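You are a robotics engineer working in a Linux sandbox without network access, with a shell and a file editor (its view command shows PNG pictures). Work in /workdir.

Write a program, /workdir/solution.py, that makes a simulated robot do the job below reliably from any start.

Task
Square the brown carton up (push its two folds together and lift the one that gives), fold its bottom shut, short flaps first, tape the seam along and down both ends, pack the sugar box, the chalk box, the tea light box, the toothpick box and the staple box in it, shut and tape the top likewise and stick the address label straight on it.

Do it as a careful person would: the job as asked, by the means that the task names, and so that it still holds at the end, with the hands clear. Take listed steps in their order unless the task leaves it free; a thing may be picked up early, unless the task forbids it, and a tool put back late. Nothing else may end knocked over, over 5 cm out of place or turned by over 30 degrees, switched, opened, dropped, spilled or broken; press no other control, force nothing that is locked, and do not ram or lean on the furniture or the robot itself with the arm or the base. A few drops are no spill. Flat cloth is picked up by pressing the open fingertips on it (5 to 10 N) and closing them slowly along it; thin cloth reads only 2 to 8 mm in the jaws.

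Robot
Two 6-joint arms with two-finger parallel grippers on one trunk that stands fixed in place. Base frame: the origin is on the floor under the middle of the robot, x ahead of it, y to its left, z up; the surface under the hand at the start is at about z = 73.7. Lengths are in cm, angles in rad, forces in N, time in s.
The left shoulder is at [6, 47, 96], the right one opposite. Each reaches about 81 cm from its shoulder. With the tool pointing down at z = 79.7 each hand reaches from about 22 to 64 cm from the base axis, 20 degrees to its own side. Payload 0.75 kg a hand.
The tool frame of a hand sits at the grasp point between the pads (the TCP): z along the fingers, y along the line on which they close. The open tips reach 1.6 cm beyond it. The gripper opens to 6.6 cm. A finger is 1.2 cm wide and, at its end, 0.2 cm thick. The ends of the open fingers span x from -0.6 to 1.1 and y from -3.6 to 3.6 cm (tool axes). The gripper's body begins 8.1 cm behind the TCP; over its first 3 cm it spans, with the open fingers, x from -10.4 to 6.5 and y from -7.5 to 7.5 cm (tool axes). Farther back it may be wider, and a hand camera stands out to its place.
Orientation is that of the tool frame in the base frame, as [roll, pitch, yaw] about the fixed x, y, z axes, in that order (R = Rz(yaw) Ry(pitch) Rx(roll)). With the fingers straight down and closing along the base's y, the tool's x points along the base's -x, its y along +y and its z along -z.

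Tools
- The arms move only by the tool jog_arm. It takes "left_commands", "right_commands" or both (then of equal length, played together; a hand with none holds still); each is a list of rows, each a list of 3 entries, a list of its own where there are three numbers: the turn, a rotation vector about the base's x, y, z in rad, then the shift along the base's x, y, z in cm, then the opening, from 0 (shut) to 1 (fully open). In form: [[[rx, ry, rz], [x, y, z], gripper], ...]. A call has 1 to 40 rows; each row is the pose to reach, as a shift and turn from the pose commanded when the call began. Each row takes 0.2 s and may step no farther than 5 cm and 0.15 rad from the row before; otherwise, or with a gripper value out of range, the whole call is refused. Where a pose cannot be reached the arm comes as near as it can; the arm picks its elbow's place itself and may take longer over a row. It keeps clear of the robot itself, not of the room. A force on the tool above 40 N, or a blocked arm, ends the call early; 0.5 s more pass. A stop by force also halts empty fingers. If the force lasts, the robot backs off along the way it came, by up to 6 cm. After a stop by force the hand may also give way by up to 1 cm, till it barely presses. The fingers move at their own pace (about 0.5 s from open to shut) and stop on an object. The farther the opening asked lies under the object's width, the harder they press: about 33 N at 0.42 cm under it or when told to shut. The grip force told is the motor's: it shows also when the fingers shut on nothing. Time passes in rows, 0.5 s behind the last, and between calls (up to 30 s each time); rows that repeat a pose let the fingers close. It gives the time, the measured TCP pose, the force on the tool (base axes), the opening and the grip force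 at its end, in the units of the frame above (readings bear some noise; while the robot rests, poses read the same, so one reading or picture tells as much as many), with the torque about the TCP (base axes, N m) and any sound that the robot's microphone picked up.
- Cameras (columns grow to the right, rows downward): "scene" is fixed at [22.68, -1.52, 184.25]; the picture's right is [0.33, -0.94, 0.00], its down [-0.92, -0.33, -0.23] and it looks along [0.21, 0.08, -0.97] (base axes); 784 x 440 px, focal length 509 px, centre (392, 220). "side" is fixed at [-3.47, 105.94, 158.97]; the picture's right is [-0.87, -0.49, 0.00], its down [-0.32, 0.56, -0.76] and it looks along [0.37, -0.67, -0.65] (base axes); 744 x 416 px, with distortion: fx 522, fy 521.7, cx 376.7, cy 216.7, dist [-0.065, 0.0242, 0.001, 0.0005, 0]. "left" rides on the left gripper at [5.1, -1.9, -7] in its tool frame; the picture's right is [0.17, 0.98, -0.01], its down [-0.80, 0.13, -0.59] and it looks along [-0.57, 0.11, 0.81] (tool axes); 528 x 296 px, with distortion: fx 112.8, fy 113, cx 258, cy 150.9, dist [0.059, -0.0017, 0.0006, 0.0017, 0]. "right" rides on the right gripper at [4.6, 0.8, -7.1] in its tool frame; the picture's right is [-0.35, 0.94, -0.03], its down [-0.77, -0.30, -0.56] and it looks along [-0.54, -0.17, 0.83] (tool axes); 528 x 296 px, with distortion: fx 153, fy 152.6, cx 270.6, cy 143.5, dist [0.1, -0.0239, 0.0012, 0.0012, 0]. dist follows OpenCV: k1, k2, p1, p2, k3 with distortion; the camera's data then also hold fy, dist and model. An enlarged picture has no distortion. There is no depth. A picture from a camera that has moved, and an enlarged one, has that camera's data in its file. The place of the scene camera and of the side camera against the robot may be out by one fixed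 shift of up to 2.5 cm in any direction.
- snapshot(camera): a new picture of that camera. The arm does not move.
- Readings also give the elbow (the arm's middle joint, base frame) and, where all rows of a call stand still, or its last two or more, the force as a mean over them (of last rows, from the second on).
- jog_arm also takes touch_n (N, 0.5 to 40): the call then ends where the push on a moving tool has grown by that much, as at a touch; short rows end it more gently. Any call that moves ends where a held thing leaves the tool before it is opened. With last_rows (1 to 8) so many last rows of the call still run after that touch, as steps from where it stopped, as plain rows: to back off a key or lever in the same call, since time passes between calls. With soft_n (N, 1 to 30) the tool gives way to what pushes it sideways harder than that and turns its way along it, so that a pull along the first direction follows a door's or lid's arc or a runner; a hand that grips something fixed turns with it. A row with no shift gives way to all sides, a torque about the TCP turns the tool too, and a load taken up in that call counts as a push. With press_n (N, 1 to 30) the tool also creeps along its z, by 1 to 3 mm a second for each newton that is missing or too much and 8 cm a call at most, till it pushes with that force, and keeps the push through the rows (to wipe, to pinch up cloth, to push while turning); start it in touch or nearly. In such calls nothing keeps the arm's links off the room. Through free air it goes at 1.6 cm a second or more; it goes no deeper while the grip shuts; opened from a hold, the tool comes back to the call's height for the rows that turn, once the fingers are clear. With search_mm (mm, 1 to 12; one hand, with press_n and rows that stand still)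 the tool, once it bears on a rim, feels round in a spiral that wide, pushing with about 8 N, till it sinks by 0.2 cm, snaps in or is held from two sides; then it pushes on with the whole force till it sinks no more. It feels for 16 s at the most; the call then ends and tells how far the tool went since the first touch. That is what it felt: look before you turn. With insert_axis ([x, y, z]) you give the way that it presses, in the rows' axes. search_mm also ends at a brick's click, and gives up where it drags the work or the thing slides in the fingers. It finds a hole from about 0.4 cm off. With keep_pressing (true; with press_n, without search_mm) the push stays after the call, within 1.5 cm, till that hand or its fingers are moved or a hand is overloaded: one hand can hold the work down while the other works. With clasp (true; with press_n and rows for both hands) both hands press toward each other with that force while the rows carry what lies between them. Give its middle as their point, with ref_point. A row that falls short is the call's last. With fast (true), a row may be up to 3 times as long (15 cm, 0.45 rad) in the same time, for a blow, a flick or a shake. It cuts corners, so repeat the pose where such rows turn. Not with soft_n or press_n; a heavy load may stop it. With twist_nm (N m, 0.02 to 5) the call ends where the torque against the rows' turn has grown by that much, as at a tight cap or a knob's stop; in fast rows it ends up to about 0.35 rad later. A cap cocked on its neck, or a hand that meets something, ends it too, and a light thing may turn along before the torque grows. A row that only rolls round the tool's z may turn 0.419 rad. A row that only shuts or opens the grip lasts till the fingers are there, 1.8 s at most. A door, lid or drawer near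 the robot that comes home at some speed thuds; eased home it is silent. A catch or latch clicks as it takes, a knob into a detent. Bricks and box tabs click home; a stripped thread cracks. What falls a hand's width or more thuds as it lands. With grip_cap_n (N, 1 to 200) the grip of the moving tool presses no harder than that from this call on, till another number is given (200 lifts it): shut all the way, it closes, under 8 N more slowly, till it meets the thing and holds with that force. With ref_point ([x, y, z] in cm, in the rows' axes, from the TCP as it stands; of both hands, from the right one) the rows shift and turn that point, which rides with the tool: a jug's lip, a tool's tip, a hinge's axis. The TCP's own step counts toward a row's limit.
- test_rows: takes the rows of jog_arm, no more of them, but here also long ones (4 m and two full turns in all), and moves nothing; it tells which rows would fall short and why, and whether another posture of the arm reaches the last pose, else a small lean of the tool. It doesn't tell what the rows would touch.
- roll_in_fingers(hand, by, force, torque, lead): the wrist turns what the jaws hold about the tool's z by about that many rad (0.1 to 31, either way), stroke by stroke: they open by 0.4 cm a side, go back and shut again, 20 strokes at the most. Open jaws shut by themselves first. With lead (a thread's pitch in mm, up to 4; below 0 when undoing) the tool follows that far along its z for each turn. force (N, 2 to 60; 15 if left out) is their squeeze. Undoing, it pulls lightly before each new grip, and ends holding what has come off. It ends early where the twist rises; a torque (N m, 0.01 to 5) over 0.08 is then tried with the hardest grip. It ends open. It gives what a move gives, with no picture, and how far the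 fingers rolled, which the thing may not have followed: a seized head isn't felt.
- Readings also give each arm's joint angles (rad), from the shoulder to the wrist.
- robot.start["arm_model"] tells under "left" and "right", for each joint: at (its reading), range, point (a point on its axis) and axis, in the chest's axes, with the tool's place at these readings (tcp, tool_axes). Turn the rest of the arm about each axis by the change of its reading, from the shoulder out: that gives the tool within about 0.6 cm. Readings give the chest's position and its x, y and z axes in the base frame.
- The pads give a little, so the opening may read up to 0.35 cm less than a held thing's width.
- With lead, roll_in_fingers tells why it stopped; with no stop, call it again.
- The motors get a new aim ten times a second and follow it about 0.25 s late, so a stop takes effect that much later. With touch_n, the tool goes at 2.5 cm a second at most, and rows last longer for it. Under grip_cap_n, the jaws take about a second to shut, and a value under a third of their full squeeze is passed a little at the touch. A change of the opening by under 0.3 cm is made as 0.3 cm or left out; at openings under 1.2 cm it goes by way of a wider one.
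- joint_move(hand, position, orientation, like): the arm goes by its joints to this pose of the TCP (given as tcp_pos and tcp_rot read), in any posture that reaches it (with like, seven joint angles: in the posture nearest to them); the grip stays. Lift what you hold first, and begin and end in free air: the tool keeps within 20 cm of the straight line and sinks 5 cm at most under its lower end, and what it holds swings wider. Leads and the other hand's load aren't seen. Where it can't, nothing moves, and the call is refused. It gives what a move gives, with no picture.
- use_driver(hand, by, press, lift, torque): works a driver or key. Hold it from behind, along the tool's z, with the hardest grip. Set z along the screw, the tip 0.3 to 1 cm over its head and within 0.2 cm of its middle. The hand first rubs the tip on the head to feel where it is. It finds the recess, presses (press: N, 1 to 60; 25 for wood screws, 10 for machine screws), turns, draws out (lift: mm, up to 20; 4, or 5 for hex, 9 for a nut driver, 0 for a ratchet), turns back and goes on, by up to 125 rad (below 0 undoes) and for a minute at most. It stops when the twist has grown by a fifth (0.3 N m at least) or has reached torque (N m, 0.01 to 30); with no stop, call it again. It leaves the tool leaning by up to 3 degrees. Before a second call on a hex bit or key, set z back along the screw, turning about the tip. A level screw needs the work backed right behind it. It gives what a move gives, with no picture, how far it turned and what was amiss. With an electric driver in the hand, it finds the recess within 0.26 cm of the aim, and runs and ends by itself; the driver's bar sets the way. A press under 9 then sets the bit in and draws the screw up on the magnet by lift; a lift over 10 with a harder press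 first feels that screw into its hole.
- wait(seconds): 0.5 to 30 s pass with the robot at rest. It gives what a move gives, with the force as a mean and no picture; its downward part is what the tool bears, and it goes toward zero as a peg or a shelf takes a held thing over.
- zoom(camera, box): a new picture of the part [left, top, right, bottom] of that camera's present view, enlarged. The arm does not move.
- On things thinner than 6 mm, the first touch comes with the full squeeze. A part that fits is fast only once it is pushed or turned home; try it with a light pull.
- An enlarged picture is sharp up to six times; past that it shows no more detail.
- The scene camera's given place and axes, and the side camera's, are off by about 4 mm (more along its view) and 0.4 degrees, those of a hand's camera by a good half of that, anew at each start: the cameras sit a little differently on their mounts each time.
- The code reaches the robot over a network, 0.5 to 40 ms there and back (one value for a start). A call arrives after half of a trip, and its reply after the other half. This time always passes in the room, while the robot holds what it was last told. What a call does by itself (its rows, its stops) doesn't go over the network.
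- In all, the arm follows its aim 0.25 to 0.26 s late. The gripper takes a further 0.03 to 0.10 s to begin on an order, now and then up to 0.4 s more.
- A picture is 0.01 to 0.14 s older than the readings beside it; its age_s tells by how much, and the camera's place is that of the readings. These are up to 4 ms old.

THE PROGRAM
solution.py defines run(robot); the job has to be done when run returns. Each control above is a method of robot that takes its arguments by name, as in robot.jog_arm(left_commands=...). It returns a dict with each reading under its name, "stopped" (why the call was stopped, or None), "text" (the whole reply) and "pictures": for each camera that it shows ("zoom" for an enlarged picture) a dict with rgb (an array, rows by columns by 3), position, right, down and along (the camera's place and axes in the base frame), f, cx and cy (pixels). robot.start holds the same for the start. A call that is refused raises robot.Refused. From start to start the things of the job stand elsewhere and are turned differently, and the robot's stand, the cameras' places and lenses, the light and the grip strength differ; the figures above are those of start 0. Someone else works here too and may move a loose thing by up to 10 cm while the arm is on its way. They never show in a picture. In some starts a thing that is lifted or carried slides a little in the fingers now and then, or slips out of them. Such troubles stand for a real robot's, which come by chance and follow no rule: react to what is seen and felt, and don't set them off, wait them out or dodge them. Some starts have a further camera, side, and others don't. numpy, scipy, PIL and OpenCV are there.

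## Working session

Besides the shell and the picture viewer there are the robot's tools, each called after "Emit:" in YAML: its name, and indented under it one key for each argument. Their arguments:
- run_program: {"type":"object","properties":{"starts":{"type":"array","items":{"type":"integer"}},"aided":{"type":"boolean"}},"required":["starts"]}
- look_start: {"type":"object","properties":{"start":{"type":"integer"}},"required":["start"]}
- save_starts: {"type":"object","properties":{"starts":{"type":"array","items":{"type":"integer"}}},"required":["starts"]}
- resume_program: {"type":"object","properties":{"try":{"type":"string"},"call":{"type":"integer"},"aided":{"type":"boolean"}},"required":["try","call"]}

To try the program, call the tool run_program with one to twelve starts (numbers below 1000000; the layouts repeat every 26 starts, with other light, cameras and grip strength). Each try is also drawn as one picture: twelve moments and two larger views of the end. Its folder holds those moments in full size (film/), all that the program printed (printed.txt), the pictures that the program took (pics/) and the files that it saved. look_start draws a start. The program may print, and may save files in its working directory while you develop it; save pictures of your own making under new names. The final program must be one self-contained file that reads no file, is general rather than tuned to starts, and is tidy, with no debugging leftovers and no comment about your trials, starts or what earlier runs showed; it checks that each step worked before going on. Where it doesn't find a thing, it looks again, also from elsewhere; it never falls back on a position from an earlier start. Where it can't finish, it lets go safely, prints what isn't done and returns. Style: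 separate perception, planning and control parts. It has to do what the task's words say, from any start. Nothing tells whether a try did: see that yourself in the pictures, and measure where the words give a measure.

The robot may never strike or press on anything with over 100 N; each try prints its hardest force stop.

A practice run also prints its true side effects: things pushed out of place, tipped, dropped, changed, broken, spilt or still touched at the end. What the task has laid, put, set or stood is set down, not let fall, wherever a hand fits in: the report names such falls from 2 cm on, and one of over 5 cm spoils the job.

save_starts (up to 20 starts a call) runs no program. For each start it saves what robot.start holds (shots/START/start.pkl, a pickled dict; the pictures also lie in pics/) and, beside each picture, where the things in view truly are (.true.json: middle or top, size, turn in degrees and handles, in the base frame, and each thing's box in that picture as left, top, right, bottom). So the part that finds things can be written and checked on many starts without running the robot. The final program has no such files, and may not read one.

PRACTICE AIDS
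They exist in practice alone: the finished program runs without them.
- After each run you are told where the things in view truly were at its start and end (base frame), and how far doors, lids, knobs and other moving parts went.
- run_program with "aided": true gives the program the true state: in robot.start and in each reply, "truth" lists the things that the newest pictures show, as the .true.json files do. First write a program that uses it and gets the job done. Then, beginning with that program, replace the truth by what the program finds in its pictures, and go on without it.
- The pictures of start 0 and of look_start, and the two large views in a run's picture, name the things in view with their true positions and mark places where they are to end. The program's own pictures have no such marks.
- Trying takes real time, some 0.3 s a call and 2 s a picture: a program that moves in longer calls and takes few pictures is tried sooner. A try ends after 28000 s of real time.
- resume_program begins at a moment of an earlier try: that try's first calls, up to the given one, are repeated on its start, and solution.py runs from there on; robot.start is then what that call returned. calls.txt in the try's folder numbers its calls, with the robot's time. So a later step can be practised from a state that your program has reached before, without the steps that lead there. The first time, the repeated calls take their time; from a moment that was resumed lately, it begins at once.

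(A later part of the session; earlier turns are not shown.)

```bash
cd /workdir && cat src/50_job.py
```

```text
def check(condition, failure):
    if not condition:
        raise Halt(failure)


class Job:
    """The steps of the job."""

    def __init__(self, robot):
        self.arms, self.work = Arms(robot), Workplace()
        self.sight, self.overview = Sight(robot, self.arms), None
        self.flat = self.tube = self.carton = self.gun_home = self.gun_hold = self.gun_seat = self.taken_at = None
        self.foot, self.handled = LONG_HINGE + FLAP, set()

    def travel(self, load=(), tries=3, **paths):
        """Brings the hands through free air to the beginnings of their paths."""
        arms, blocks = self.arms, self.work.solids()
        for hand in set(HANDS) - set(paths):
            blocks = blocks + moved(arms.base[hand], arm_solids(hand, arms.joints(hand), arms.opening(hand)))
        routes = {hand: route(hand, arms.solve(hand, arms.aim[hand], arms.joints(hand)), [inv(arms.base[hand]) @ T for T in path],
                              arms.gap[hand], moved(inv(arms.base[hand]), blocks), load) for hand, path in paths.items()}
        try:
            arms.follow(**routes)
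        except FellShort:
            check(tries > 1, "an arm could not get to its place")
            self.travel(load, tries - 1, **paths)

    def park(self, *hands):
        away = {hand: [parked(hand)] for hand in hands or HANDS if apart(self.arms.aim[hand], parked(hand)) > 4}
        if away:
            self.travel(**away)

    def let_go(self):
        """Eases off, sets down what the hands carry and takes them out of the way."""
        arms = self.arms
        with suppress(Halt):
            arms.move(push=both(lambda _: 0 * Z))
        for hand in HANDS:
            with suppress(Halt):
                self.withdraw(hand)
        with suppress(Halt):
            self.park()

    def withdraw(self, hand):
        arms, work = self.arms, self.work
        gun, box = hand == "right" and self.gun_hold is not None and self.holds_gun(), hand == "left" and arms.gap[hand] + 3 < arms.opening(hand)
        if not gun and not box:
            arms.burden[hand], arms.contact[hand] = (0.0, TIP), TIP
            arms.go(hand, gap=min(arms.opening(hand) + 2, FULL_OPENING), hold=2)
        if apart(arms.aim[hand], parked(hand)) > 4:
            with suppress(Halt):
                arms.go(hand, way_out(hand, arms.aim[hand], 5.0, work.solids()), speed=6)
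            arms.draw_in(hand)
        if gun:
            self.park("left")
            self.put_gun(bench_room(work.table))
        elif box:
            self.travel(left=[raised(self.taken_at, 4.5), self.taken_at], load=[block(5, 2.6, 3)])
            self.set_box_down(self.taken_at)

    def persist(self, step, look=None, tries=3):
        """Does a step. Where it fails, lets go, looks how things stand and begins it anew."""
        for _ in range(tries - 1):
            try:
                return step()
            except Halt as failure:
                print(f"Trying again: {failure}.")
                self.let_go()
                if look:
                    look()
        return step()

    def look_over_table(self):
        self.park()
        self.overview = self.sight.look([block((22, 78), (-72, 66), (74, 78))], 0, 0.1)
        return self.overview

    def views(self):
        yield self.overview
        yield self.look_over_table()
        for hand, y in product(HANDS, (45, 15)):
            self.travel(**{hand: [pose([38, SIDE[hand] * y, 104], DOWN)]})
            view = self.sight.from_hand(hand)
            self.park()
            yield view

    def seek(self, name, find):
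        """Finds a thing in the latest overview, else in a new one, else from the hands."""
        return first((T for T in map(find, self.views()) if T is not None), f"the {name} is nowhere to be seen")

    def spot_box(self, name, view):
        work = self.work
        covered = view.plan(view.paint(work.solids("table", "platform", "sign", *BOXES)), work.table + BOXES[name][0][2])
        return find_box(view, name, work.table, work.top > covered, name in self.handled)

    def seek_boxes(self, names):
        self.work.boxes = {name: self.seek(name, partial(self.spot_box, name)) for name in names}

    def survey(self):
        """Finds all things while the carton lies flat."""
        work = self.work
        self.look_over_table()
        self.flat = self.seek("carton", lambda view: find_flat_carton(view, *((74, 3) if work.table is None else (work.table,))))
        work.table, work.carton = self.flat[2, 3], [apply(self.flat, FLAT_CARTON)]
        work.top = find_table(self.overview, work.table)
        self.seek_boxes(BOXES)
        work.gun = self.seek("tape gun", lambda view: find_gun(view, work.table))
        work.label = self.seek("label", lambda view: find_label(view, work.table))
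        work.feeder = moved(work.label, [FEEDER, LABEL_END])
        others = self.overview.paint([apply(T, box_corners(name) * 1.2) for name, T in work.boxes.items()] + work.feeder)
        work.sign = find_sign(self.overview, work.table, work.top > self.overview.plan(others, work.table))

    def calibrate(self):
        """Learns where the hands truly are, and where the scene camera is, from views of the flat carton."""
        arms = self.arms
        self.survey()
        for hand in HANDS:
            found = first((found for found in map(self.measure_arm, [hand] * 3) if found), f"the {hand} arm could not be measured")
            arms.zero[hand], arms.base[hand], arms.mount[hand] = found
            arms.aim[hand] = arms.pose(hand)
        middle = pose(np.mean([SHOULDER[hand] - apply(arms.base[hand], SHOULDER[hand]) for hand in HANDS], axis=0))
        self.sight.correction, self.work.table = middle, self.work.table + middle[2, 3]
        for hand in HANDS:
            arms.base[hand], arms.aim[hand] = middle @ arms.base[hand], middle @ arms.aim[hand]
        self.survey()
        self.gun_home = self.work.gun

    def measure_arm(self, hand):
        looks, before = [], self.flat
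        for T in viewpoints(hand, before[:3, 3], self.work.solids()):
            self.travel(**{hand: [T]})
            self.arms.call("wait", seconds=0.5)
            looks.append((self.arms.joints(hand), self.sight.from_hand(hand).hide([apply(self.work.gun, GUN_ROLL)], 2)))
        self.park()
        return fit_arm(hand, looks, before) if self.flat_unmoved() else None

    def flat_unmoved(self):
        now = fit_flat_carton(self.sight.look(self.work.carton), self.flat, 0.001)
        if now is not None and apart(now, self.flat) < 0.4:
            return True
        self.survey()
        return False

    def take_box(self, name, **limits):
        """Grips a box with the left hand and lifts it. Returns the tool's pose in the box's frame."""
        arms, work = self.arms, self.work
        arms.gap["left"], hovering = FULL_OPENING, None
        for _ in range(4):
            grasp, hold = first(box_grasps(work, name, work.boxes[name], **limits), f"the {name} cannot be gripped where it lies now")
            if hovering is not None and travel_time(grasp, hovering, 1.5, 17) < 1:
                break
            self.travel(left=[backed(grasp, 6), grasp])
            arms.settle("left")
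            hovering, box = grasp, self.spot_box(name, self.sight.from_hand("left"))
            check(box is not None, f"the {name} is not where it was seen")
            work.boxes[name] = box
        arms.go("left", [backed(grasp, 4), grasp], speed=7)
        arms.go("left", gap=0, hold=4, grip_cap_n=14)
        self.taken_at = grasp
        self.handled.add(name)
        self.check_box(name)
        arms.go("left", raised(grasp, 4.5), speed=8)
        self.check_box(name)
        return hold

    def check_box(self, name):
        check(min(abs(self.arms.opening("left") + 0.1 - across) for across in BOXES[name][0][1:]) < 0.45, f"the {name} is not between the fingers")

    def set_box_down(self, tool):
        self.arms.go("left", raised(tool, 0.1), speed=6)
        self.arms.go("left", gap=FULL_OPENING, hold=2)
        self.arms.go("left", backed(tool, 6), grip_cap_n=200)

    def set_box_aside(self, name, room):
        """Takes a box and sets it down on a free spot or, if it is out of reach, draws it nearer."""
        arms, work = self.arms, self.work
        _, hold = next(box_grasps(work, name, work.boxes[name]), (None, None))
        if hold is None:
            path, arms.gap["left"] = raking(work, name), 3.0
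            self.travel(left=path)
            arms.settle("left")
            arms.go("left", path[1:], speed=6)
            self.look_over_table()
            self.seek_boxes(work.boxes)
        else:
            spot = free_spot(work, name, hold, room)
            hold = self.take_box(name)
            self.travel(left=[raised(spot @ hold, 4.5), spot @ hold], load=[apply(inv(hold), box_corners(name))])
            self.check_box(name)
            self.set_box_down(spot @ hold)
            work.boxes[name] = spot

    def set_gun_aside(self):
        """Slides the tape gun away from the carton's fold or, where its way isn't free, lays it elsewhere."""
        room = [apply(self.flat, block(1.5, (-24, -17), (0, 10)))]
        if not self.slide_gun(spot for spot in gun_spots(self.work, self.work.gun, room) if fold_starts(self.flat, spot, 1.3)):
            self.move_gun(room + bench_room(self.work.table))

    def make_room(self):
        """Moves boxes and tape gun out of the way of the hands that will open the carton."""
        work = self.work
        for _ in range(14):
            room = needed_room(self.flat)
            crowding = [name for name, T in work.boxes.items() if distance(lattice([apply(T, box_corners(name))]), room) < 0]
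            if crowding:
                self.set_box_aside(min(crowding, key=lambda name: np.linalg.norm(work.boxes[name][:3, 3] - SHOULDER["left"])), room)
                continue
            if fold_starts(self.flat, work.gun) is not None:
                return
            self.set_gun_aside()
            self.survey()
        raise Halt("the things round the carton could not be moved aside")

    def find_carton(self, guess, shape, spread=()):
        """Looks at the opened carton, which should be near the guess and have this shape. None if it isn't so."""
        for margin in (7, 18):
            view = self.sight.look(moved(guess, shape(*[0] * len(spread))), margin)
            found = fit_carton(view, guess, shape, spread)
            if found and apart(found[0], guess) < margin - 2:
                self.work.carton = moved(found[0], shape(*found[1]))
                return found
        return None

    def fold_tip(self, hand):
        return apply(self.arms.pose(hand), FOLD_FINGER[hand])

    def touch_folds(self, heights):
        """Sets a fingertip of each hand against its fold, at a height over the table. Returns the hands' poses."""
        arms = self.arms
        for _ in range(3):
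            self.persist(self.make_room, self.survey, 5)
            starts = fold_starts(self.flat, self.work.gun)
            beside = both(lambda hand: off_fold(hand, self.flat, starts[hand]))
            arms.gap.update(FOLD_GAP)
            self.travel(**both(lambda hand: [raised(beside[hand], 7), starts[hand], on_fold(hand, self.flat, starts[hand], 90)]))
            if self.flat_unmoved():
                break
        arms.move(**both(lambda hand: raised(beside[hand], 0.6)), speed=8, hold=1)
        table = {}
        for _ in range(8):
            if len(table) < 2:
                arms.move(**{hand: raised(arms.aim[hand], -0.35) for hand in HANDS if hand not in table})
                table = {hand: self.fold_tip(hand)[2] for hand in HANDS if arms.force(hand)[2] > 7} | table
        check(len(table) == 2, "the fingertips did not find the table")
        for _ in range(18):
            low = both(lambda hand: table[hand] + heights[hand] - self.fold_tip(hand)[2])
            steps = {hand: np.sign(by) * np.clip(abs(by), 0.12, 0.3) for hand, by in low.items() if not -0.14 < by < 0.1}
            if steps:
                arms.move(**{hand: raised(arms.aim[hand], step) for hand, step in steps.items()}, speed=2)
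        arms.drag = both(lambda _: np.zeros(6))
        arms.move(**both(lambda hand: starts[hand] @ inv(beside[hand]) @ arms.aim[hand]), speed=2)
        return both(lambda hand: at(self.fold_tip(hand), starts[hand][:3, :3], FOLD_FINGER[hand]))

    def push_folds(self, starts, steps):
        """Pushes the folds together; each step is an angle of the carton and a force. Returns how far apart they are."""
        left, right = (apply(starts[hand], FOLD_FINGER[hand]) * [1, 1, 0] for hand in HANDS)
        along, across, strongest = self.flat[:3, 0], unit(left - right), strongest_push(left, right)
        for angle, force in steps:
            self.arms.move(**both(lambda hand: on_fold(hand, self.flat, starts[hand], angle)), speed=3.5,
                           push=both(lambda hand: -SIDE[hand] * min(force, strongest) * rot(along, -0.41 * angle) @ across))
        return np.linalg.norm(self.fold_tip("left") - self.fold_tip("right"))

    def open_carton(self, height):
        """Pushes the folds together and lifts the right one, touched at a height over the table, till the walls stand square."""
        starts = self.touch_folds({"left": 0.2, "right": height})
        width = self.push_folds(starts, [(2, 5)])
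        check(width > 35.3, "a fingertip went over its fold")
        narrower = width - self.push_folds(starts, [(5, 20), (12, 18), (22, 14), (30, 6)])
        if not 0.5 < narrower < 2.4:
            self.push_folds(starts, [(5, 4)])
            raise Halt("the fold did not give")
        self.push_folds(starts, [(40, 5), (55, 4), (72, 4), (90, 3)])
        self.flat = pose(centring(self.flat)) @ self.flat

    def overbend(self):
        """Leans the opened carton over so far that it springs back square."""
        arms, flat, across = self.arms, self.flat, self.flat[:3, 1]
        arms.go("right", push=3 * across - 8 * Z)
        arms.bear("right", 10)
        top = on_upper_wall(flat)
        arms.go("left", [backed(arms.aim["left"], 6), pose(14 * across + 2.5 * Z) @ top, raised(top, 2.5), raised(top, 0.3)], push=0 * Z)
        check(arms.bear("left", 11), "the carton did not open")
        arms.move(right=backed(arms.aim["right"], 6), push={"right": 0 * Z, "left": 2 * across - 4 * Z}, speed=6)
        leaning = [pose(fold_arc(flat, angle) - fold_arc(flat, 90)) @ arms.aim["left"] for angle in range(89, 135, 9)]
        arms.go("left", leaning, push=-4 * Z, speed=5)
        arms.call("wait", seconds=8)
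        arms.go("left", leaning[::-1] + [raised(leaning[0], 3)], push=0 * Z, speed=6)
        self.see_tube(flat @ pose(8.5 * Y))

    def grip_flaps(self, paths):
        """Goes along the paths, shuts the fingers and checks that each hand has a flap."""
        self.arms.move(**paths, speed=7)
        self.arms.move(gap=dict.fromkeys(paths, 0), hold=4, grip_cap_n=200)
        check(all(0.08 < self.arms.opening(hand) < 0.9 for hand in paths), "a flap was missed")

    def upend(self):
        """Takes the lying carton by the two short flaps that face the robot and stands it up."""
        arms, middle, approach, turning = self.arms, pose([35, 0, self.work.table]), {}, {}
        for hand in HANDS:
            approach[hand], turning[hand] = upending(hand, self.tube, middle, self.foot)
        arms.gap.update(both(lambda _: 6.0))
        self.travel(**both(lambda hand: approach[hand] + turning[hand]))
        self.grip_flaps(approach)
        arms.move(**turning, speed=7)
        arms.move(gap=both(lambda _: 3.5), hold=3)
        self.expect_carton(lying(middle, self.foot, 90), OPEN)

    def turn_to_bench(self):
        """Lifts the upright carton by its short flaps and turns it to where both hands can work on it."""
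        arms, upright, bench = self.arms, raised(self.carton, 0.5), place(*BENCH[:2], self.carton[2, 3], BENCH[2])
        holds = both(lambda hand: flap_grip(hand, -15, 5, 1))
        if apart(arms.aim["left"], upright) > 25:
            arms.gap.update(both(lambda _: 6.0))
            self.travel(**both(lambda hand: [raised(upright @ holds[hand], 6), bench @ holds[hand]]))
        self.grip_flaps(both(lambda hand: upright @ holds[hand]))
        arms.move(**both(lambda hand: [raised(blend(upright, raised(bench, 0.5), share), up) @ holds[hand]
                                       for share, up in ((0, 1.5), (0.33, 1.5), (0.66, 1.5), (1, 1.5), (1, 0.2))]), speed=8)
        arms.move(gap=both(lambda _: 3), hold=3)
        arms.move(**both(lambda hand: raised(bench @ holds[hand], 4.5)), speed=6)
        self.expect_carton(bench, OPEN)
        self.park()
        self.see_carton(OPEN)

    def expect_carton(self, carton, flaps):
        self.carton, self.work.carton = carton, moved(carton, carton_panels(flaps, self.foot > LID + 1))

    def see_carton(self, flaps):
        """Finds the upright carton, whose upper flaps should stand at about these angles, and returns their angles."""
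        found = self.find_carton(self.carton, lambda shear, *more: carton_panels(np.add(flaps, more), self.foot > LID + 1, shear), [4] + [25] * 4)
        check(found, "the carton does not stand as it should")
        self.carton = found[0]
        return np.add(flaps, found[1][1:])

    def centre_carton(self, flaps):
        """Slides the carton back to the bench if it has strayed. Returns its pose."""
        bench = place(*BENCH[:2], self.carton[2, 3], BENCH[2])
        if travel_time(self.carton, bench, 2, 6) > 1:
            self.slide_carton(bench, flaps)
        return self.carton

    def fold_short_flap(self, hand, other):
        """Folds a hand's short flap well past shut, so that it stays mostly down, while the other hand backs the far end wall."""
        arms, carton = self.arms, self.carton
        backing, inward = sliding(self.work, other, carton, carton, (3.2, 2))[:3], -SIDE[hand] * carton[:3, 1]

        def pushing(*angles, up=0.0):
            return [raised(carton @ short_flap_push(hand, angle), up) for angle in angles]

        self.travel(**{hand: pushing(-20, 135, up=4.5), other: backing})
        arms.move(**{hand: pushing(-20, -20), other: backing[1:]}, speed=8)
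        for angles, force in (((-5, 10), 5), ((25, 40), 5), ((60, 80, 100), 1)):
            arms.move(**{hand: pushing(*angles)}, push={hand: force * inward - 3 * sin(angles[-1]) * Z, other: -force * inward}, speed=8)
        arms.move(**{hand: pushing(120, 135)}, push={hand: -1.5 * inward - 3 * Z, other: 0 * Z}, speed=8)
        check(arms.overshoot(hand)[2] < 1.2, "a short flap did not go down")
        arms.call("wait", seconds=12)
        arms.go(hand, pushing(120, 90, 60), push=0 * Z, speed=8)
        arms.move(**{hand: pushing(40, up=2) + pushing(20, up=5), other: backing[1::-1]}, speed=8)

    def fold_short_flaps(self, splay):
        self.centre_carton((0, -8, -splay, -8))
        self.arms.gap.update(both(lambda _: 0.0))
        for hand, other, flaps in (("right", "left", (0, -8, -splay, 70)), ("left", "right", (0, 70, -splay, 70))):
            self.fold_short_flap(hand, other)
            self.park()
            check(self.see_carton(flaps)[2 - SIDE[hand]] > 35, "a short flap did not stay down")

    def fold_long_flaps(self, splay):
        """Holds the short flaps down, folds the far long flap over them, then the near one over all three."""
        arms, carton = self.arms, self.centre_carton((0, 80, -splay, 80))

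        def far(*how):
            return carton @ far_flap_grip(12 if splay else 0, *how)

        def near(angle, up=0.0):
            return raised(carton @ near_flap_push(angle), up)

        def span(up):
            return carton @ spanning(-3.8 if splay else -0.8, up)

        arms.gap.update(left=5.0, right=FULL_OPENING)
        self.travel(left=[far(0, 8, 4), far(0), far(40), far(80)])
        self.travel(right=[span(12), span(0)])
        arms.move(far(0, 4.5, 2.5), span(8))
        self.grip_flaps({"left": far(0)})
        arms.go("right", span(0), speed=6)
        arms.go("left", [far(15), far(30), far(45)], speed=5)
        arms.move([far(45), far(68)], [span(4), span(10)], speed=6)
        arms.go("left", far(80))
        self.expect_carton(carton, (80, 90, -splay, 90))
        self.travel(right=[near(-18 - splay, 5), near(0), near(90)])
        arms.go("right", near(-18 - splay))
        for angles in ((-splay, -splay / 2), (0, 20), (40, 55), (68, 80)):
            level = 6 * cos(angles[-1]) * carton[:3, 0]
            arms.move(right=[near(angle) for angle in angles], push={"right": level - 6 * sin(angles[-1]) * Z, "left": -level}, speed=5)
        arms.move(gap={"left": 1.5}, push={"right": -9 * Z, "left": 0 * Z}, hold=2)
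        arms.go("left", far(78, 4.5), speed=5)
        arms.go("right", [near(85), near(90, -0.4)], speed=3, push=-18 * Z)
        arms.go("left", pose(8 * Z + 4 * carton[:3, 0]) @ far(40, 10))
        arms.call("wait", seconds=12)
        arms.go("right", [near(90, 3), near(90, 9)], speed=5, push=0 * Z)
        self.expect_carton(carton, FOLDED)
        self.park()
        check(min(self.see_carton(FOLDED)[::2]) > 25, "a long flap did not stay down")

    def slide_carton(self, goal, flaps):
        """Takes the carton between the fingertips and slides it to a place."""
        arms = self.arms
        paths = both(lambda hand: sliding(self.work, hand, self.carton, goal))
        arms.gap.update(both(lambda _: 0.0))
        self.travel(**paths)
        arms.move(**both(lambda hand: paths[hand][1]))
        for steps in ((2,), (3, 4, 5, 6), (7, 8, 9, 10)):
            along = blend(self.carton, goal, (np.mean(steps) - 2) / 8)[:3, 1]
            arms.move(**both(lambda hand: [paths[hand][step] for step in steps]), push=both(lambda hand: -4.5 * SIDE[hand] * along), speed=4)
        arms.move(**both(lambda hand: paths[hand][-2]), push=both(lambda _: 0 * Z), speed=4)
        arms.move(**both(lambda hand: paths[hand][-1]))
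        self.expect_carton(goal, flaps)
        self.park()
        self.see_carton(flaps)
```

```bash
cd /workdir && cat src/52_job_tape.py
```

```text
    def holds_gun(self):
        return 1.6 < self.arms.opening("right") < 3.1

    def hold_gun(self, grip):
        """Notes the tool's pose in the frame of the gun that it holds."""
        self.gun_hold = grip
        self.arms.burden["right"], self.arms.contact["right"] = gun_burden(grip), apply(inv(grip), ROLLER)

    def locate_gun(self):
        self.look_over_table()
        self.work.gun = self.seek("tape gun", lambda view: find_gun(view, self.work.table))
        return self.work.gun

    def slide_gun(self, goals):
        """Slides the lying gun to the first of the goals to which its way is free. False if there is none."""
        arms = self.arms
        path = next(filter(None, (gun_slide(self.work, goal) for goal in islice(goals, 20))), None)
        if path:
            arms.gap["right"] = GUN_GAP
            self.travel(right=path)
            arms.settle("right")
            arms.go("right", path[1], speed=5)
            arms.go("right", gap=0, hold=4, grip_cap_n=15)
            arms.go("right", path[1:-1], speed=5, turn=15)
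            arms.go("right", gap=GUN_GAP, hold=2)
            arms.go("right", path[-1], grip_cap_n=200)
        return bool(path)

    def reach_for_gun(self):
        """Brings the right fingers down beside the gun's handle. Returns the path that lifts the gun, or None if it lies elsewhere."""
        arms, work = self.arms, self.work
        if not free_to_lift(work, self.locate_gun(), 0.2) and self.slide_gun(gun_spots(work, work.gun)):
            return None
        path = gun_lift(work, work.gun)
        check(path, "the tape gun is out of reach")
        arms.gap["right"] = GUN_GAP
        self.travel(right=[backed(path[0], 8), *path])
        arms.settle("right")
        seen = fit_lying_gun(self.sight.from_hand("right"), work.gun)
        if seen is None or apart(seen, work.gun) > 2:
            return None
        path = [pose((apply(seen, GUN_GRIP) - apply(work.gun, GUN_GRIP)) / 2) @ T for T in path]
        arms.go("right", [backed(path[0], 6), backed(path[0], 1.8)], speed=6)
        if arms.overshoot("right")[2] < 1:
            return path
        arms.go("right", backed(path[0], 8))
        return None

    def lift_gun(self):
        arms = self.arms
        path = first(filter(None, (self.reach_for_gun() for _ in range(5))), "the tape gun is not where it was seen")
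        arms.go("right", path[0], speed=6)
        arms.go("right", gap=0, hold=4, grip_cap_n=15)
        check(self.holds_gun(), "the tape gun's handle was missed")
        path = inward_lift(self.work, self.work.gun, path)
        self.work.gun, self.gun_seat = None, TAPING_HOLD
        self.hold_gun(TAPING_HOLD)
        arms.go("right", path[1:], speed=8)
        check(self.holds_gun(), "the tape gun has slipped out")

    def take_gun(self):
        """Lifts the tape gun and lets it swing in the fingers till it hangs across them."""
        self.lift_gun()
        self.travel(right=[aloft(25, 20)])
        self.travel(right=[aloft(25, 90), aloft(25, 140)])
        self.arms.go("right", aloft(25, 137), hold=3)
        self.arms.go("right", hold=2, grip_cap_n=200)

    def held_gun(self):
        return self.arms.pose("right") @ inv(self.gun_hold)

    def roller(self):
        return apply(inv(self.carton) @ self.held_gun(), ROLLER)

    def see_held_gun(self):
        """Finds how the gun sits in the fingers now."""
        check(self.holds_gun(), "the tape gun has slipped out")
        hold = fit_held_gun(self.sight.look(moved(self.held_gun(), GUN_BLOCKS)), self.arms.pose("right"), self.gun_seat)
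        if hold is not None:
            self.hold_gun(hold)

    def taping(self, *points):
        return [self.carton @ gun @ self.gun_hold for gun in rolled(*points)]

    def roll(self, *points, push=0 * Z, speed=8):
        """Moves the gun through the points. True if tape was heard to come off the roll."""
        self.arms.go("right", self.taping(*points), push=self.carton[:3, :3] @ push, speed=speed, turn=20)
        return "rip" in self.arms.heard()

    def roll_along(self, start, end):
        self.roll((start, ON_LID + 0.8, 10, 0), speed=3)
        self.stick([(y, ON_LID, 10, 0) for y in np.linspace(start, end, 4)], -Z, 8)

    def tape_first_half(self):
        """Holds the long flaps shut and tapes up the first end and along to the middle of the seam."""
        arms, carton, leg = self.arms, self.carton, first_leg(self.work, self.carton, self.gun_hold, 1.0)
        check(leg, "the tape gun has no room at the carton's first end")
        above = (-17, 14, -35, leg[0][3])
        arms.gap["left"] = FULL_OPENING
        self.travel(left=[seam_hold(carton, 10), seam_hold(carton, 0)], right=self.taping(above, leg[0]))
        arms.go("left", seam_hold(carton, 2), push=-8 * Z, speed=6)
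        arms.go("left", seam_hold(carton, -0.4), push=-18 * Z, speed=3)
        self.roll(above, np.add(leg[0], [-2.5, 3, 0, 0]))
        self.see_carton(SHUT)
        self.see_held_gun()
        check(travel_time(self.gun_hold, TAPING_HOLD, 2.2, 20) < 1, "the tape gun has slid in the fingers")
        self.gun_seat = pose(self.gun_hold[:3, 3], TAPING_HOLD[:3, :3])
        self.roll(np.add(leg[0], [-1.5, 0.3, 0, 0]))
        top = self.stick(leg + [np.add(leg[-1], [0, up, -2.5 * up, 0]) for up in (1, 2, 3)], Y, 5, 3)
        self.roll(np.add(top, [-0.8, -0.5, 0, 0]), speed=3)
        self.roll(np.add(top, [-0.8, 0, 0, 0]), (-ON_WALL - 0.5, 7, -30, 0), (-10, ON_LID + 1.2, 10, 0))
        self.see_held_gun()
        self.roll_along(-9.8, -0.5)

    def tape_second_half(self):
        """Brings the carton to where the gun reaches its second end, tapes on and down that end, and tears the tape off."""
        arms, middle, leg = self.arms, self.roller()[1] + 1, None
        self.roll((middle - 1, ON_LID + 1.8, 10, 0))
        arms.go("left", seam_hold(self.carton, 1.5), push=0 * Z, speed=6)
        arms.go("left", pose(8 * self.carton[:3, 1]) @ seam_hold(self.carton, 12))
        self.travel(left=[self.carton @ wall_push(7, 14), self.carton @ wall_push(0), lid_hold(self.carton, 0)])
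        for _ in range(3):
            if leg is None:
                goal = finishing_place(self.work, self.carton, self.gun_hold)
                check(goal is not None, "there is no place where the tape gun reaches the carton's second end")
                self.push_carton(goal)
                leg = last_leg(self.work, self.carton, self.gun_hold, 0.8, HOLDING_TORQUE)
        check(leg, "the carton could not be pushed into the tape gun's reach")
        self.press_lid(5.8)
        self.roll_along(middle, 9.8)
        arms.go("left", lid_hold(self.carton, 2), push=0 * Z, speed=6)
        arms.shift("left", self.carton[:3, :3] @ [3, -4, 1])
        self.roll(*leg[:3])
        self.press_lid(2)
        self.see_held_gun()
        self.roll(leg[2])
        self.stick([*np.linspace(*leg[3:], 3), np.add(leg[-1], [0, -0.6, 0, 0])], -Y, 5, 1)
        with suppress(FellShort):
            self.roll(np.add(leg[-1], [1, 0.6, 0, 0]), speed=4)
        arms.go("left", lid_hold(self.carton, 2, 2), push=0 * Z, speed=6)
        arms.go("left", lid_hold(self.carton, 20, 12))
        self.park("left")
        arms.go("right", tearing_off(arms.aim["right"], self.carton), speed=8)
        arms.draw_in("right")

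    def stick(self, points, inward, force, spare=0):
        """Feeds the roller in till it bears and the tape takes, and rolls it through the points.

        So many last points are spare, for when no tape has run till then. Returns the point where the roller ends.
        """
        def pressed(point):
            return np.add(point, [*(depth * inward[1:]), 0, 0])

        arms, way = self.arms, self.carton[:3, :3] @ inward
        depth, taken, heard = -0.7, False, []
        while depth < 3:
            taken |= self.roll(pressed(points[0]), push=force * inward, speed=3) or arms.force("right") @ way < -9
            slack = arms.overshoot("right") @ way
            depth += max(0.3, slack)
            if slack < (0.3 if taken else -1.2):
                break
        needed = len(points) - spare - 2
        for start, end in zip(points, points[1:]):
            heard.append(self.roll(pressed(start), pressed(end), push=1.1 * force * inward, speed=2.5))
            depth += np.clip(arms.overshoot("right") @ way, 0, 0.7) + 0.3 * (not heard[-1])
            if len(heard) > needed and sum(heard) >= needed:
                return end
        raise Halt("the tape did not stick")

    def press_lid(self, aside):
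        self.arms.go("left", [lid_hold(self.carton, up, aside) for up in (3, 0)], push=0 * Z, speed=8)
        self.arms.go("left", push=-18 * Z)
        self.arms.bear("left", 15)

    def lay_gun(self, room):
        """Lays the gun that hangs from the fingers on the table, near its home but outside some room."""
        spot = first(gun_spots(self.work, self.gun_home, room), "there is no free place for the tape gun")
        arms, path = self.arms, gun_lift(self.work, spot)[::-1]
        self.hold_gun(gun_grip(25))
        self.travel(right=path, load=gun_load(self.gun_hold))
        arms.go("right", path[1], speed=8)
        arms.burden["right"], arms.contact["right"] = (0.0, TIP), TIP
        with suppress(Halt):
            arms.go("right", [path[2], raised(path[3], 0.4)], speed=6, grip_cap_n=12)
        if arms.overshoot("right")[2] > 0.8:
            arms.go("right", raised(arms.pose("right"), 0.3), speed=4)
        self.work.gun, self.gun_hold = spot, None
        arms.go("right", gap=GUN_GAP, hold=3)
        arms.go("right", backed(arms.aim["right"], 8), grip_cap_n=200)
        self.park()

    def move_gun(self, room=()):
        self.lift_gun()
        self.lay_gun(room)

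    def put_gun(self, room=()):
        self.travel(right=[aloft(25, 90)])
        self.travel(right=[aloft(25, 20)])
        self.lay_gun(room)

    def lay_down(self):
        """Lifts the carton between the fingertips, off its middle, so that it swings over, and lays it on a long wall."""
        arms, ground, goal = self.arms, raised(self.carton, -self.foot), pose([42, 0, self.work.table])

        def pivots(*steps):
            return both(lambda hand: [pivoting(hand, blend(ground, goal, share), x, z, out) for share, x, z, out in steps])

        def clasp(share):
            return both(lambda hand: -3.5 * SIDE[hand] * blend(ground, goal, share)[:3, 1])

        arms.gap.update(both(lambda _: 0.0))
        self.travel(**pivots((0, -5, 24, 3), (0, -5, 11, 0), (1, 0, 13, 0)))
        self.see_carton(SHUT)
        ground = raised(self.carton, -self.foot)
        arms.move(**pivots((0, -5, 24, 3), (0, -5, 11, 2.5)))
        arms.settle(*HANDS)
        arms.move(**pivots((0, -5, 11, -0.4)), push=clasp(0), speed=3, hold=1)
        arms.move(**pivots((0, -4, 14, -0.4), (0, -2, 17, -0.4), (0, -2, 19, -0.4)), speed=4, hold=3)
        for share in (0.5, 1):
            arms.move(**pivots(*((s, 2 * s - 2, 19, -0.4) for s in (share - 0.25, share))), push=clasp(share), speed=6)
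        arms.move(**pivots((1, 0, 12.9, -0.4)), speed=4, hold=1)
        arms.move(**pivots((1, 0, 12.9, 3)), push=both(lambda _: 0 * Z), speed=4)
        arms.move(**pivots((1, 0, 22, 4)))
        self.see_tube(goal @ pose(1.65 * X), False)
        self.foot = LID + BOARD / 2

    def see_tube(self, guess, bottom_open=True):
        """Finds the carton that lies on a long wall, and checks that it is square."""
        def tube(shear):
            return moved(raised(lying(pose()), HALF_WIDTH * (cos(shear) - 1)), carton_panels(lower=bottom_open, shear=shear))

        self.work.carton = moved(guess, tube(0))
        self.park()
        found = self.find_carton(guess, tube, [10])
        check(found and abs(found[1][0]) < 20, "the carton does not lie square")
        self.tube = found[0]

    def push_carton(self, goal):
        """Pushes the carton by its end wall, with the gun going along over it."""
        arms, shift = self.arms, goal @ inv(self.carton)
        arms.gap["left"] = FULL_OPENING
        self.travel(left=[self.carton @ wall_push(3, 12), self.carton @ wall_push(0), goal @ wall_push(0), lid_hold(goal, 0)])
        arms.go("left", [self.carton @ wall_push(1.5), self.carton @ wall_push(0)], speed=8)
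        arms.move(**both(lambda hand: shift @ arms.aim[hand]), push={"left": -2 * goal[:3, 1]}, speed=4)
        arms.go("left", goal @ wall_push(1.5), push=0 * Z)
        arms.go("left", goal @ wall_push(3, 12), gap=0)
        self.carton = goal
        self.see_carton(SHUT)

    def tape_seam(self):
        self.see_carton(FOLDED)
        start = first(starting_places(self.work, self.carton), "there is no place where the carton can be taped")
        if start is not self.carton:
            self.slide_carton(start, FOLDED)
        self.take_gun()
        self.tape_first_half()
        self.tape_second_half()
        self.travel(right=[aloft(25, 90)])
        self.see_carton(SHUT)
```

```bash
cd /workdir && cat src/40_arms.py
```

```text
class FellShort(Halt):
    """An arm could not take a commanded pose."""


class Arms:
    """Moves the hands to absolute poses, allowing for the errors, sag, friction and softness of the joints."""

    def __init__(self, robot):
        self.robot, self.reading = robot, robot.start
        self.aim, self.sent, self.drag, self.push = {}, {}, {}, {}
        self.base, self.zero, self.mount = both(lambda _: pose()), both(lambda _: np.zeros(6)), both(lambda _: pose())
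        self.trim, self.gap = both(lambda _: np.zeros(6)), both(lambda _: FULL_OPENING)
        self.burden, self.contact = both(lambda _: (0.0, TIP)), both(lambda _: TIP)
        for hand in HANDS:
            self.restart(hand)

    def restart(self, hand):
        """Commands the pose that the hand has, so that rows count from a known pose again."""
        self.sent[hand] = T = raised(self.as_read(hand), 0.5)
        try:
            self.call("joint_move", hand=hand, position=T[:3, 3].tolist(), like=list(self.reading[hand + "_joint angles"]),
                      orientation=Rotation.from_matrix(T[:3, :3]).as_euler("xyz").tolist())
        except Halt:
            self.sent[hand] = self.as_read(hand)
        self.aim[hand] = self.pose(hand)
        self.drag[hand], self.trim[hand], self.push[hand] = np.zeros(6), np.zeros(6), np.zeros(3)

    def call(self, control, **arguments):
        try:
            self.reading = getattr(self.robot, control)(**arguments)
        except self.robot.Refused as refusal:
            raise Halt(f"the robot refused a move ({refusal})") from refusal
        if self.reading["stopped"]:
            raise Halt(self.reading["stopped"].split(";")[0])
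        if "out of reach" in self.reading["text"]:
            raise FellShort("an arm fell short of its pose")

    def as_read(self, hand):
        return pose(self.reading[hand + "_tcp_pos"], Rotation.from_euler("xyz", self.reading[hand + "_tcp_rot"]).as_matrix())

    def joints(self, hand):
        return np.delete(self.reading[hand + "_joint angles"], 2) * MIRROR[hand] + self.zero[hand]

    def pose(self, hand):
        return self.base[hand] @ forward(hand, self.joints(hand))[0]

    def solve(self, hand, T, near):
        """The joint angles for a pose, or for the nearest one if it is a little too far."""
        own = inv(self.base[hand]) @ T
        span = apply(own, -HAND_LENGTH * Z) - SHOULDER[hand]
        q = inverse(hand, pose(-np.clip(np.linalg.norm(span) - 60.2, 0, 2) * unit(span)) @ own, near)
        if q is None:
            raise Halt(f"the {hand} hand cannot reach {T[:3, 3].round()}")
        return q

    def tip(self, hand):
        return apply(self.pose(hand), TIP)

    def opening(self, hand):
        return self.reading[hand + "_opening"]

    def force(self, hand):
        return np.array(self.reading[hand + "_force"])

    def overshoot(self, hand):
        """How far the hand's point of contact is from where it is aimed."""
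        return apply(self.pose(hand), self.contact[hand]) - apply(self.aim[hand], self.contact[hand])

    def heard(self):
        return "".join(line for line in self.reading["text"].splitlines() if line.startswith("heard"))

    def camera_correction(self, hand):
        return self.pose(hand) @ self.mount[hand] @ inv(self.as_read(hand))

    def solids(self):
        return [apply(self.base[hand], solid) for hand in HANDS for solid in arm_solids(hand, self.joints(hand), self.opening(hand))]

    def commands(self, hand, path, pushes):
        """The poses to command so that the hand follows a path and pushes with the given forces."""
        poses, before = [], self.solve(hand, self.aim[hand], self.joints(hand))
        for T, push in zip(path, pushes):
            q = self.solve(hand, T, before)
            own, extra = joint_torques(hand, q, push, self.contact[hand], self.burden[hand])
            band = JOINT_DRAG + JOINT_DRAG_UNDER_LOAD * np.abs(own + extra)
            self.drag[hand] = np.clip(self.drag[hand] + 2 * (q - before), -band, band)
            sent = q - self.zero[hand] + JOINT_SAG * own + extra / JOINT_STIFFNESS + self.drag[hand] + self.trim[hand]
            sent[4] = np.copysign(max(abs(sent[4]), 0.025), sent[4])  # a wrist that is quite straight has no definite roll
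            poses.append(off_platform(forward(hand, sent)[0], round(max(self.gap[hand], self.opening(hand))), self.contact[hand]))
            before = q
        return poses

    def follow(self, **routes):
        """Moves each of the arms through a list of postures."""
        rows = max(map(len, routes.values()))
        for hand in routes:
            self.trim[hand] = np.zeros(6)
        self.play({hand: ([self.base[hand] @ forward(hand, route[min(row, len(route) - 1)])[0] for row in range(rows)],
                          [0 * Z] * rows) for hand, route in routes.items()}, {})

    def move(self, left=None, right=None, gap=None, push=None, speed=15.0, turn=32.0, hold=0, **options):
        """Moves the hands together through a pose or a list of poses each.

        gap gives new finger openings in cm, push the forces that the fingertips build up on the way, both by hand.
        """
        gap, push = gap or {}, push or {}
        goals = {hand: [T] if isinstance(T, np.ndarray) else list(T) for hand, T in zip(HANDS, (left, right)) if T is not None}
        legs = max(map(len, goals.values()), default=1)
        for hand in (*gap, *push):
            goals.setdefault(hand, [self.aim[hand]] * legs)
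        self.gap.update(gap)
        ramp = max([np.linalg.norm(push[hand] - self.push[hand]) / 3 for hand in push], default=0) / legs
        paths = {hand: [self.aim[hand]] for hand in goals}
        for leg in range(legs):
            ends = {hand: (paths[hand][-1], goals[hand][leg]) for hand in goals}
            rows = int(np.ceil(max(1, ramp, *(travel_time(A, B, speed, turn) / 0.2 - 1e-6 for A, B in ends.values()))))
            for hand, (A, B) in ends.items():
                paths[hand] += [blend(A, B, (row + 1) / rows) for row in range(rows)]
        plans = {}
        for hand, path in paths.items():
            pushes = list(np.linspace(self.push[hand], push.get(hand, self.push[hand]), len(path)))
            plans[hand] = (path[1:] + path[-1:] * hold, pushes[1:] + pushes[-1:] * hold)
        self.play(plans, options)

    def play(self, plans, options):
        """Sends each hand's path and pushes in as few calls as may be."""
        rows = [{hand: self.sent[hand] for hand in plans}]
        for poses in zip(*(self.commands(hand, *plan) for hand, plan in plans.items())):
            ends = {hand: (rows[-1][hand], T) for hand, T in zip(plans, poses)}
            parts = int(max(travel_time(A, B, 4.8, 8.3) for A, B in ends.values())) + 1
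            rows += [{hand: blend(A, B, (part + 1) / parts) for hand, (A, B) in ends.items()} for part in range(parts)]
        for hand, (path, pushes) in plans.items():
            self.aim[hand], self.sent[hand], self.push[hand] = path[-1], rows[-1][hand], pushes[-1]
        try:
            for done in range(0, len(rows) - 1, 40):
                origin, *batch = rows[done:done + 41]
                self.call("jog_arm", **options, **{
                    hand + "_commands": [[rotvec(row[hand] @ inv(origin[hand])).tolist(), (row[hand] - origin[hand])[:3, 3].tolist(),
                                          float(np.clip(self.gap[hand] / FULL_OPENING, 0, 1))] for row in batch] for hand in plans})
        except Halt:
            for hand in plans:
                self.restart(hand)
            raise

    def go(self, hand, goal=None, gap=None, push=None, **options):
        """move for one hand."""
        self.move(**{hand: self.aim[hand] if goal is None else goal}, gap=None if gap is None else {hand: gap},
                  push=None if push is None else {hand: np.asarray(push, float)}, **options)

    def shift(self, hand, by, **options):
        self.go(hand, pose(by) @ self.aim[hand], **options)

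    def bear(self, hand, force, deepest=2.5):
        """Lowers a hand till it bears on something with a force. False if it finds nothing so near."""
        while deepest > 0 and self.force(hand)[2] < force - 1:
            step = np.clip(0.05 * (force - self.force(hand)[2]), 0.15, 0.35)
            self.shift(hand, -step * Z)
            deepest -= step
        return deepest > 0

    def draw_in(self, hand):
        """Bends the elbow of an arm that is stretched too far to lift its burden."""
        route = [self.joints(hand)]
        while shoulder_torque(hand, route[-1], self.burden[hand]) > LIFTING_TORQUE:
            route.append(route[-1] + [0, 0, 0.03, 0, 0, 0])
        if route[1:]:
            self.follow(**{hand: route})

    def settle(self, *hands, within=0.2, tries=3):
        """Corrects the commands of hands in free air till they read what is aimed at."""
        for _ in range(tries):
            off = [hand for hand in hands if np.linalg.norm(self.tip(hand) - apply(self.aim[hand], TIP)) > within]
            if not off:
                return
            for hand in off:
                q = self.joints(hand)
                self.trim[hand] = self.trim[hand] + 0.8 * (self.solve(hand, self.aim[hand], q) - q)
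            self.move(**{hand: self.aim[hand] for hand in off})
```

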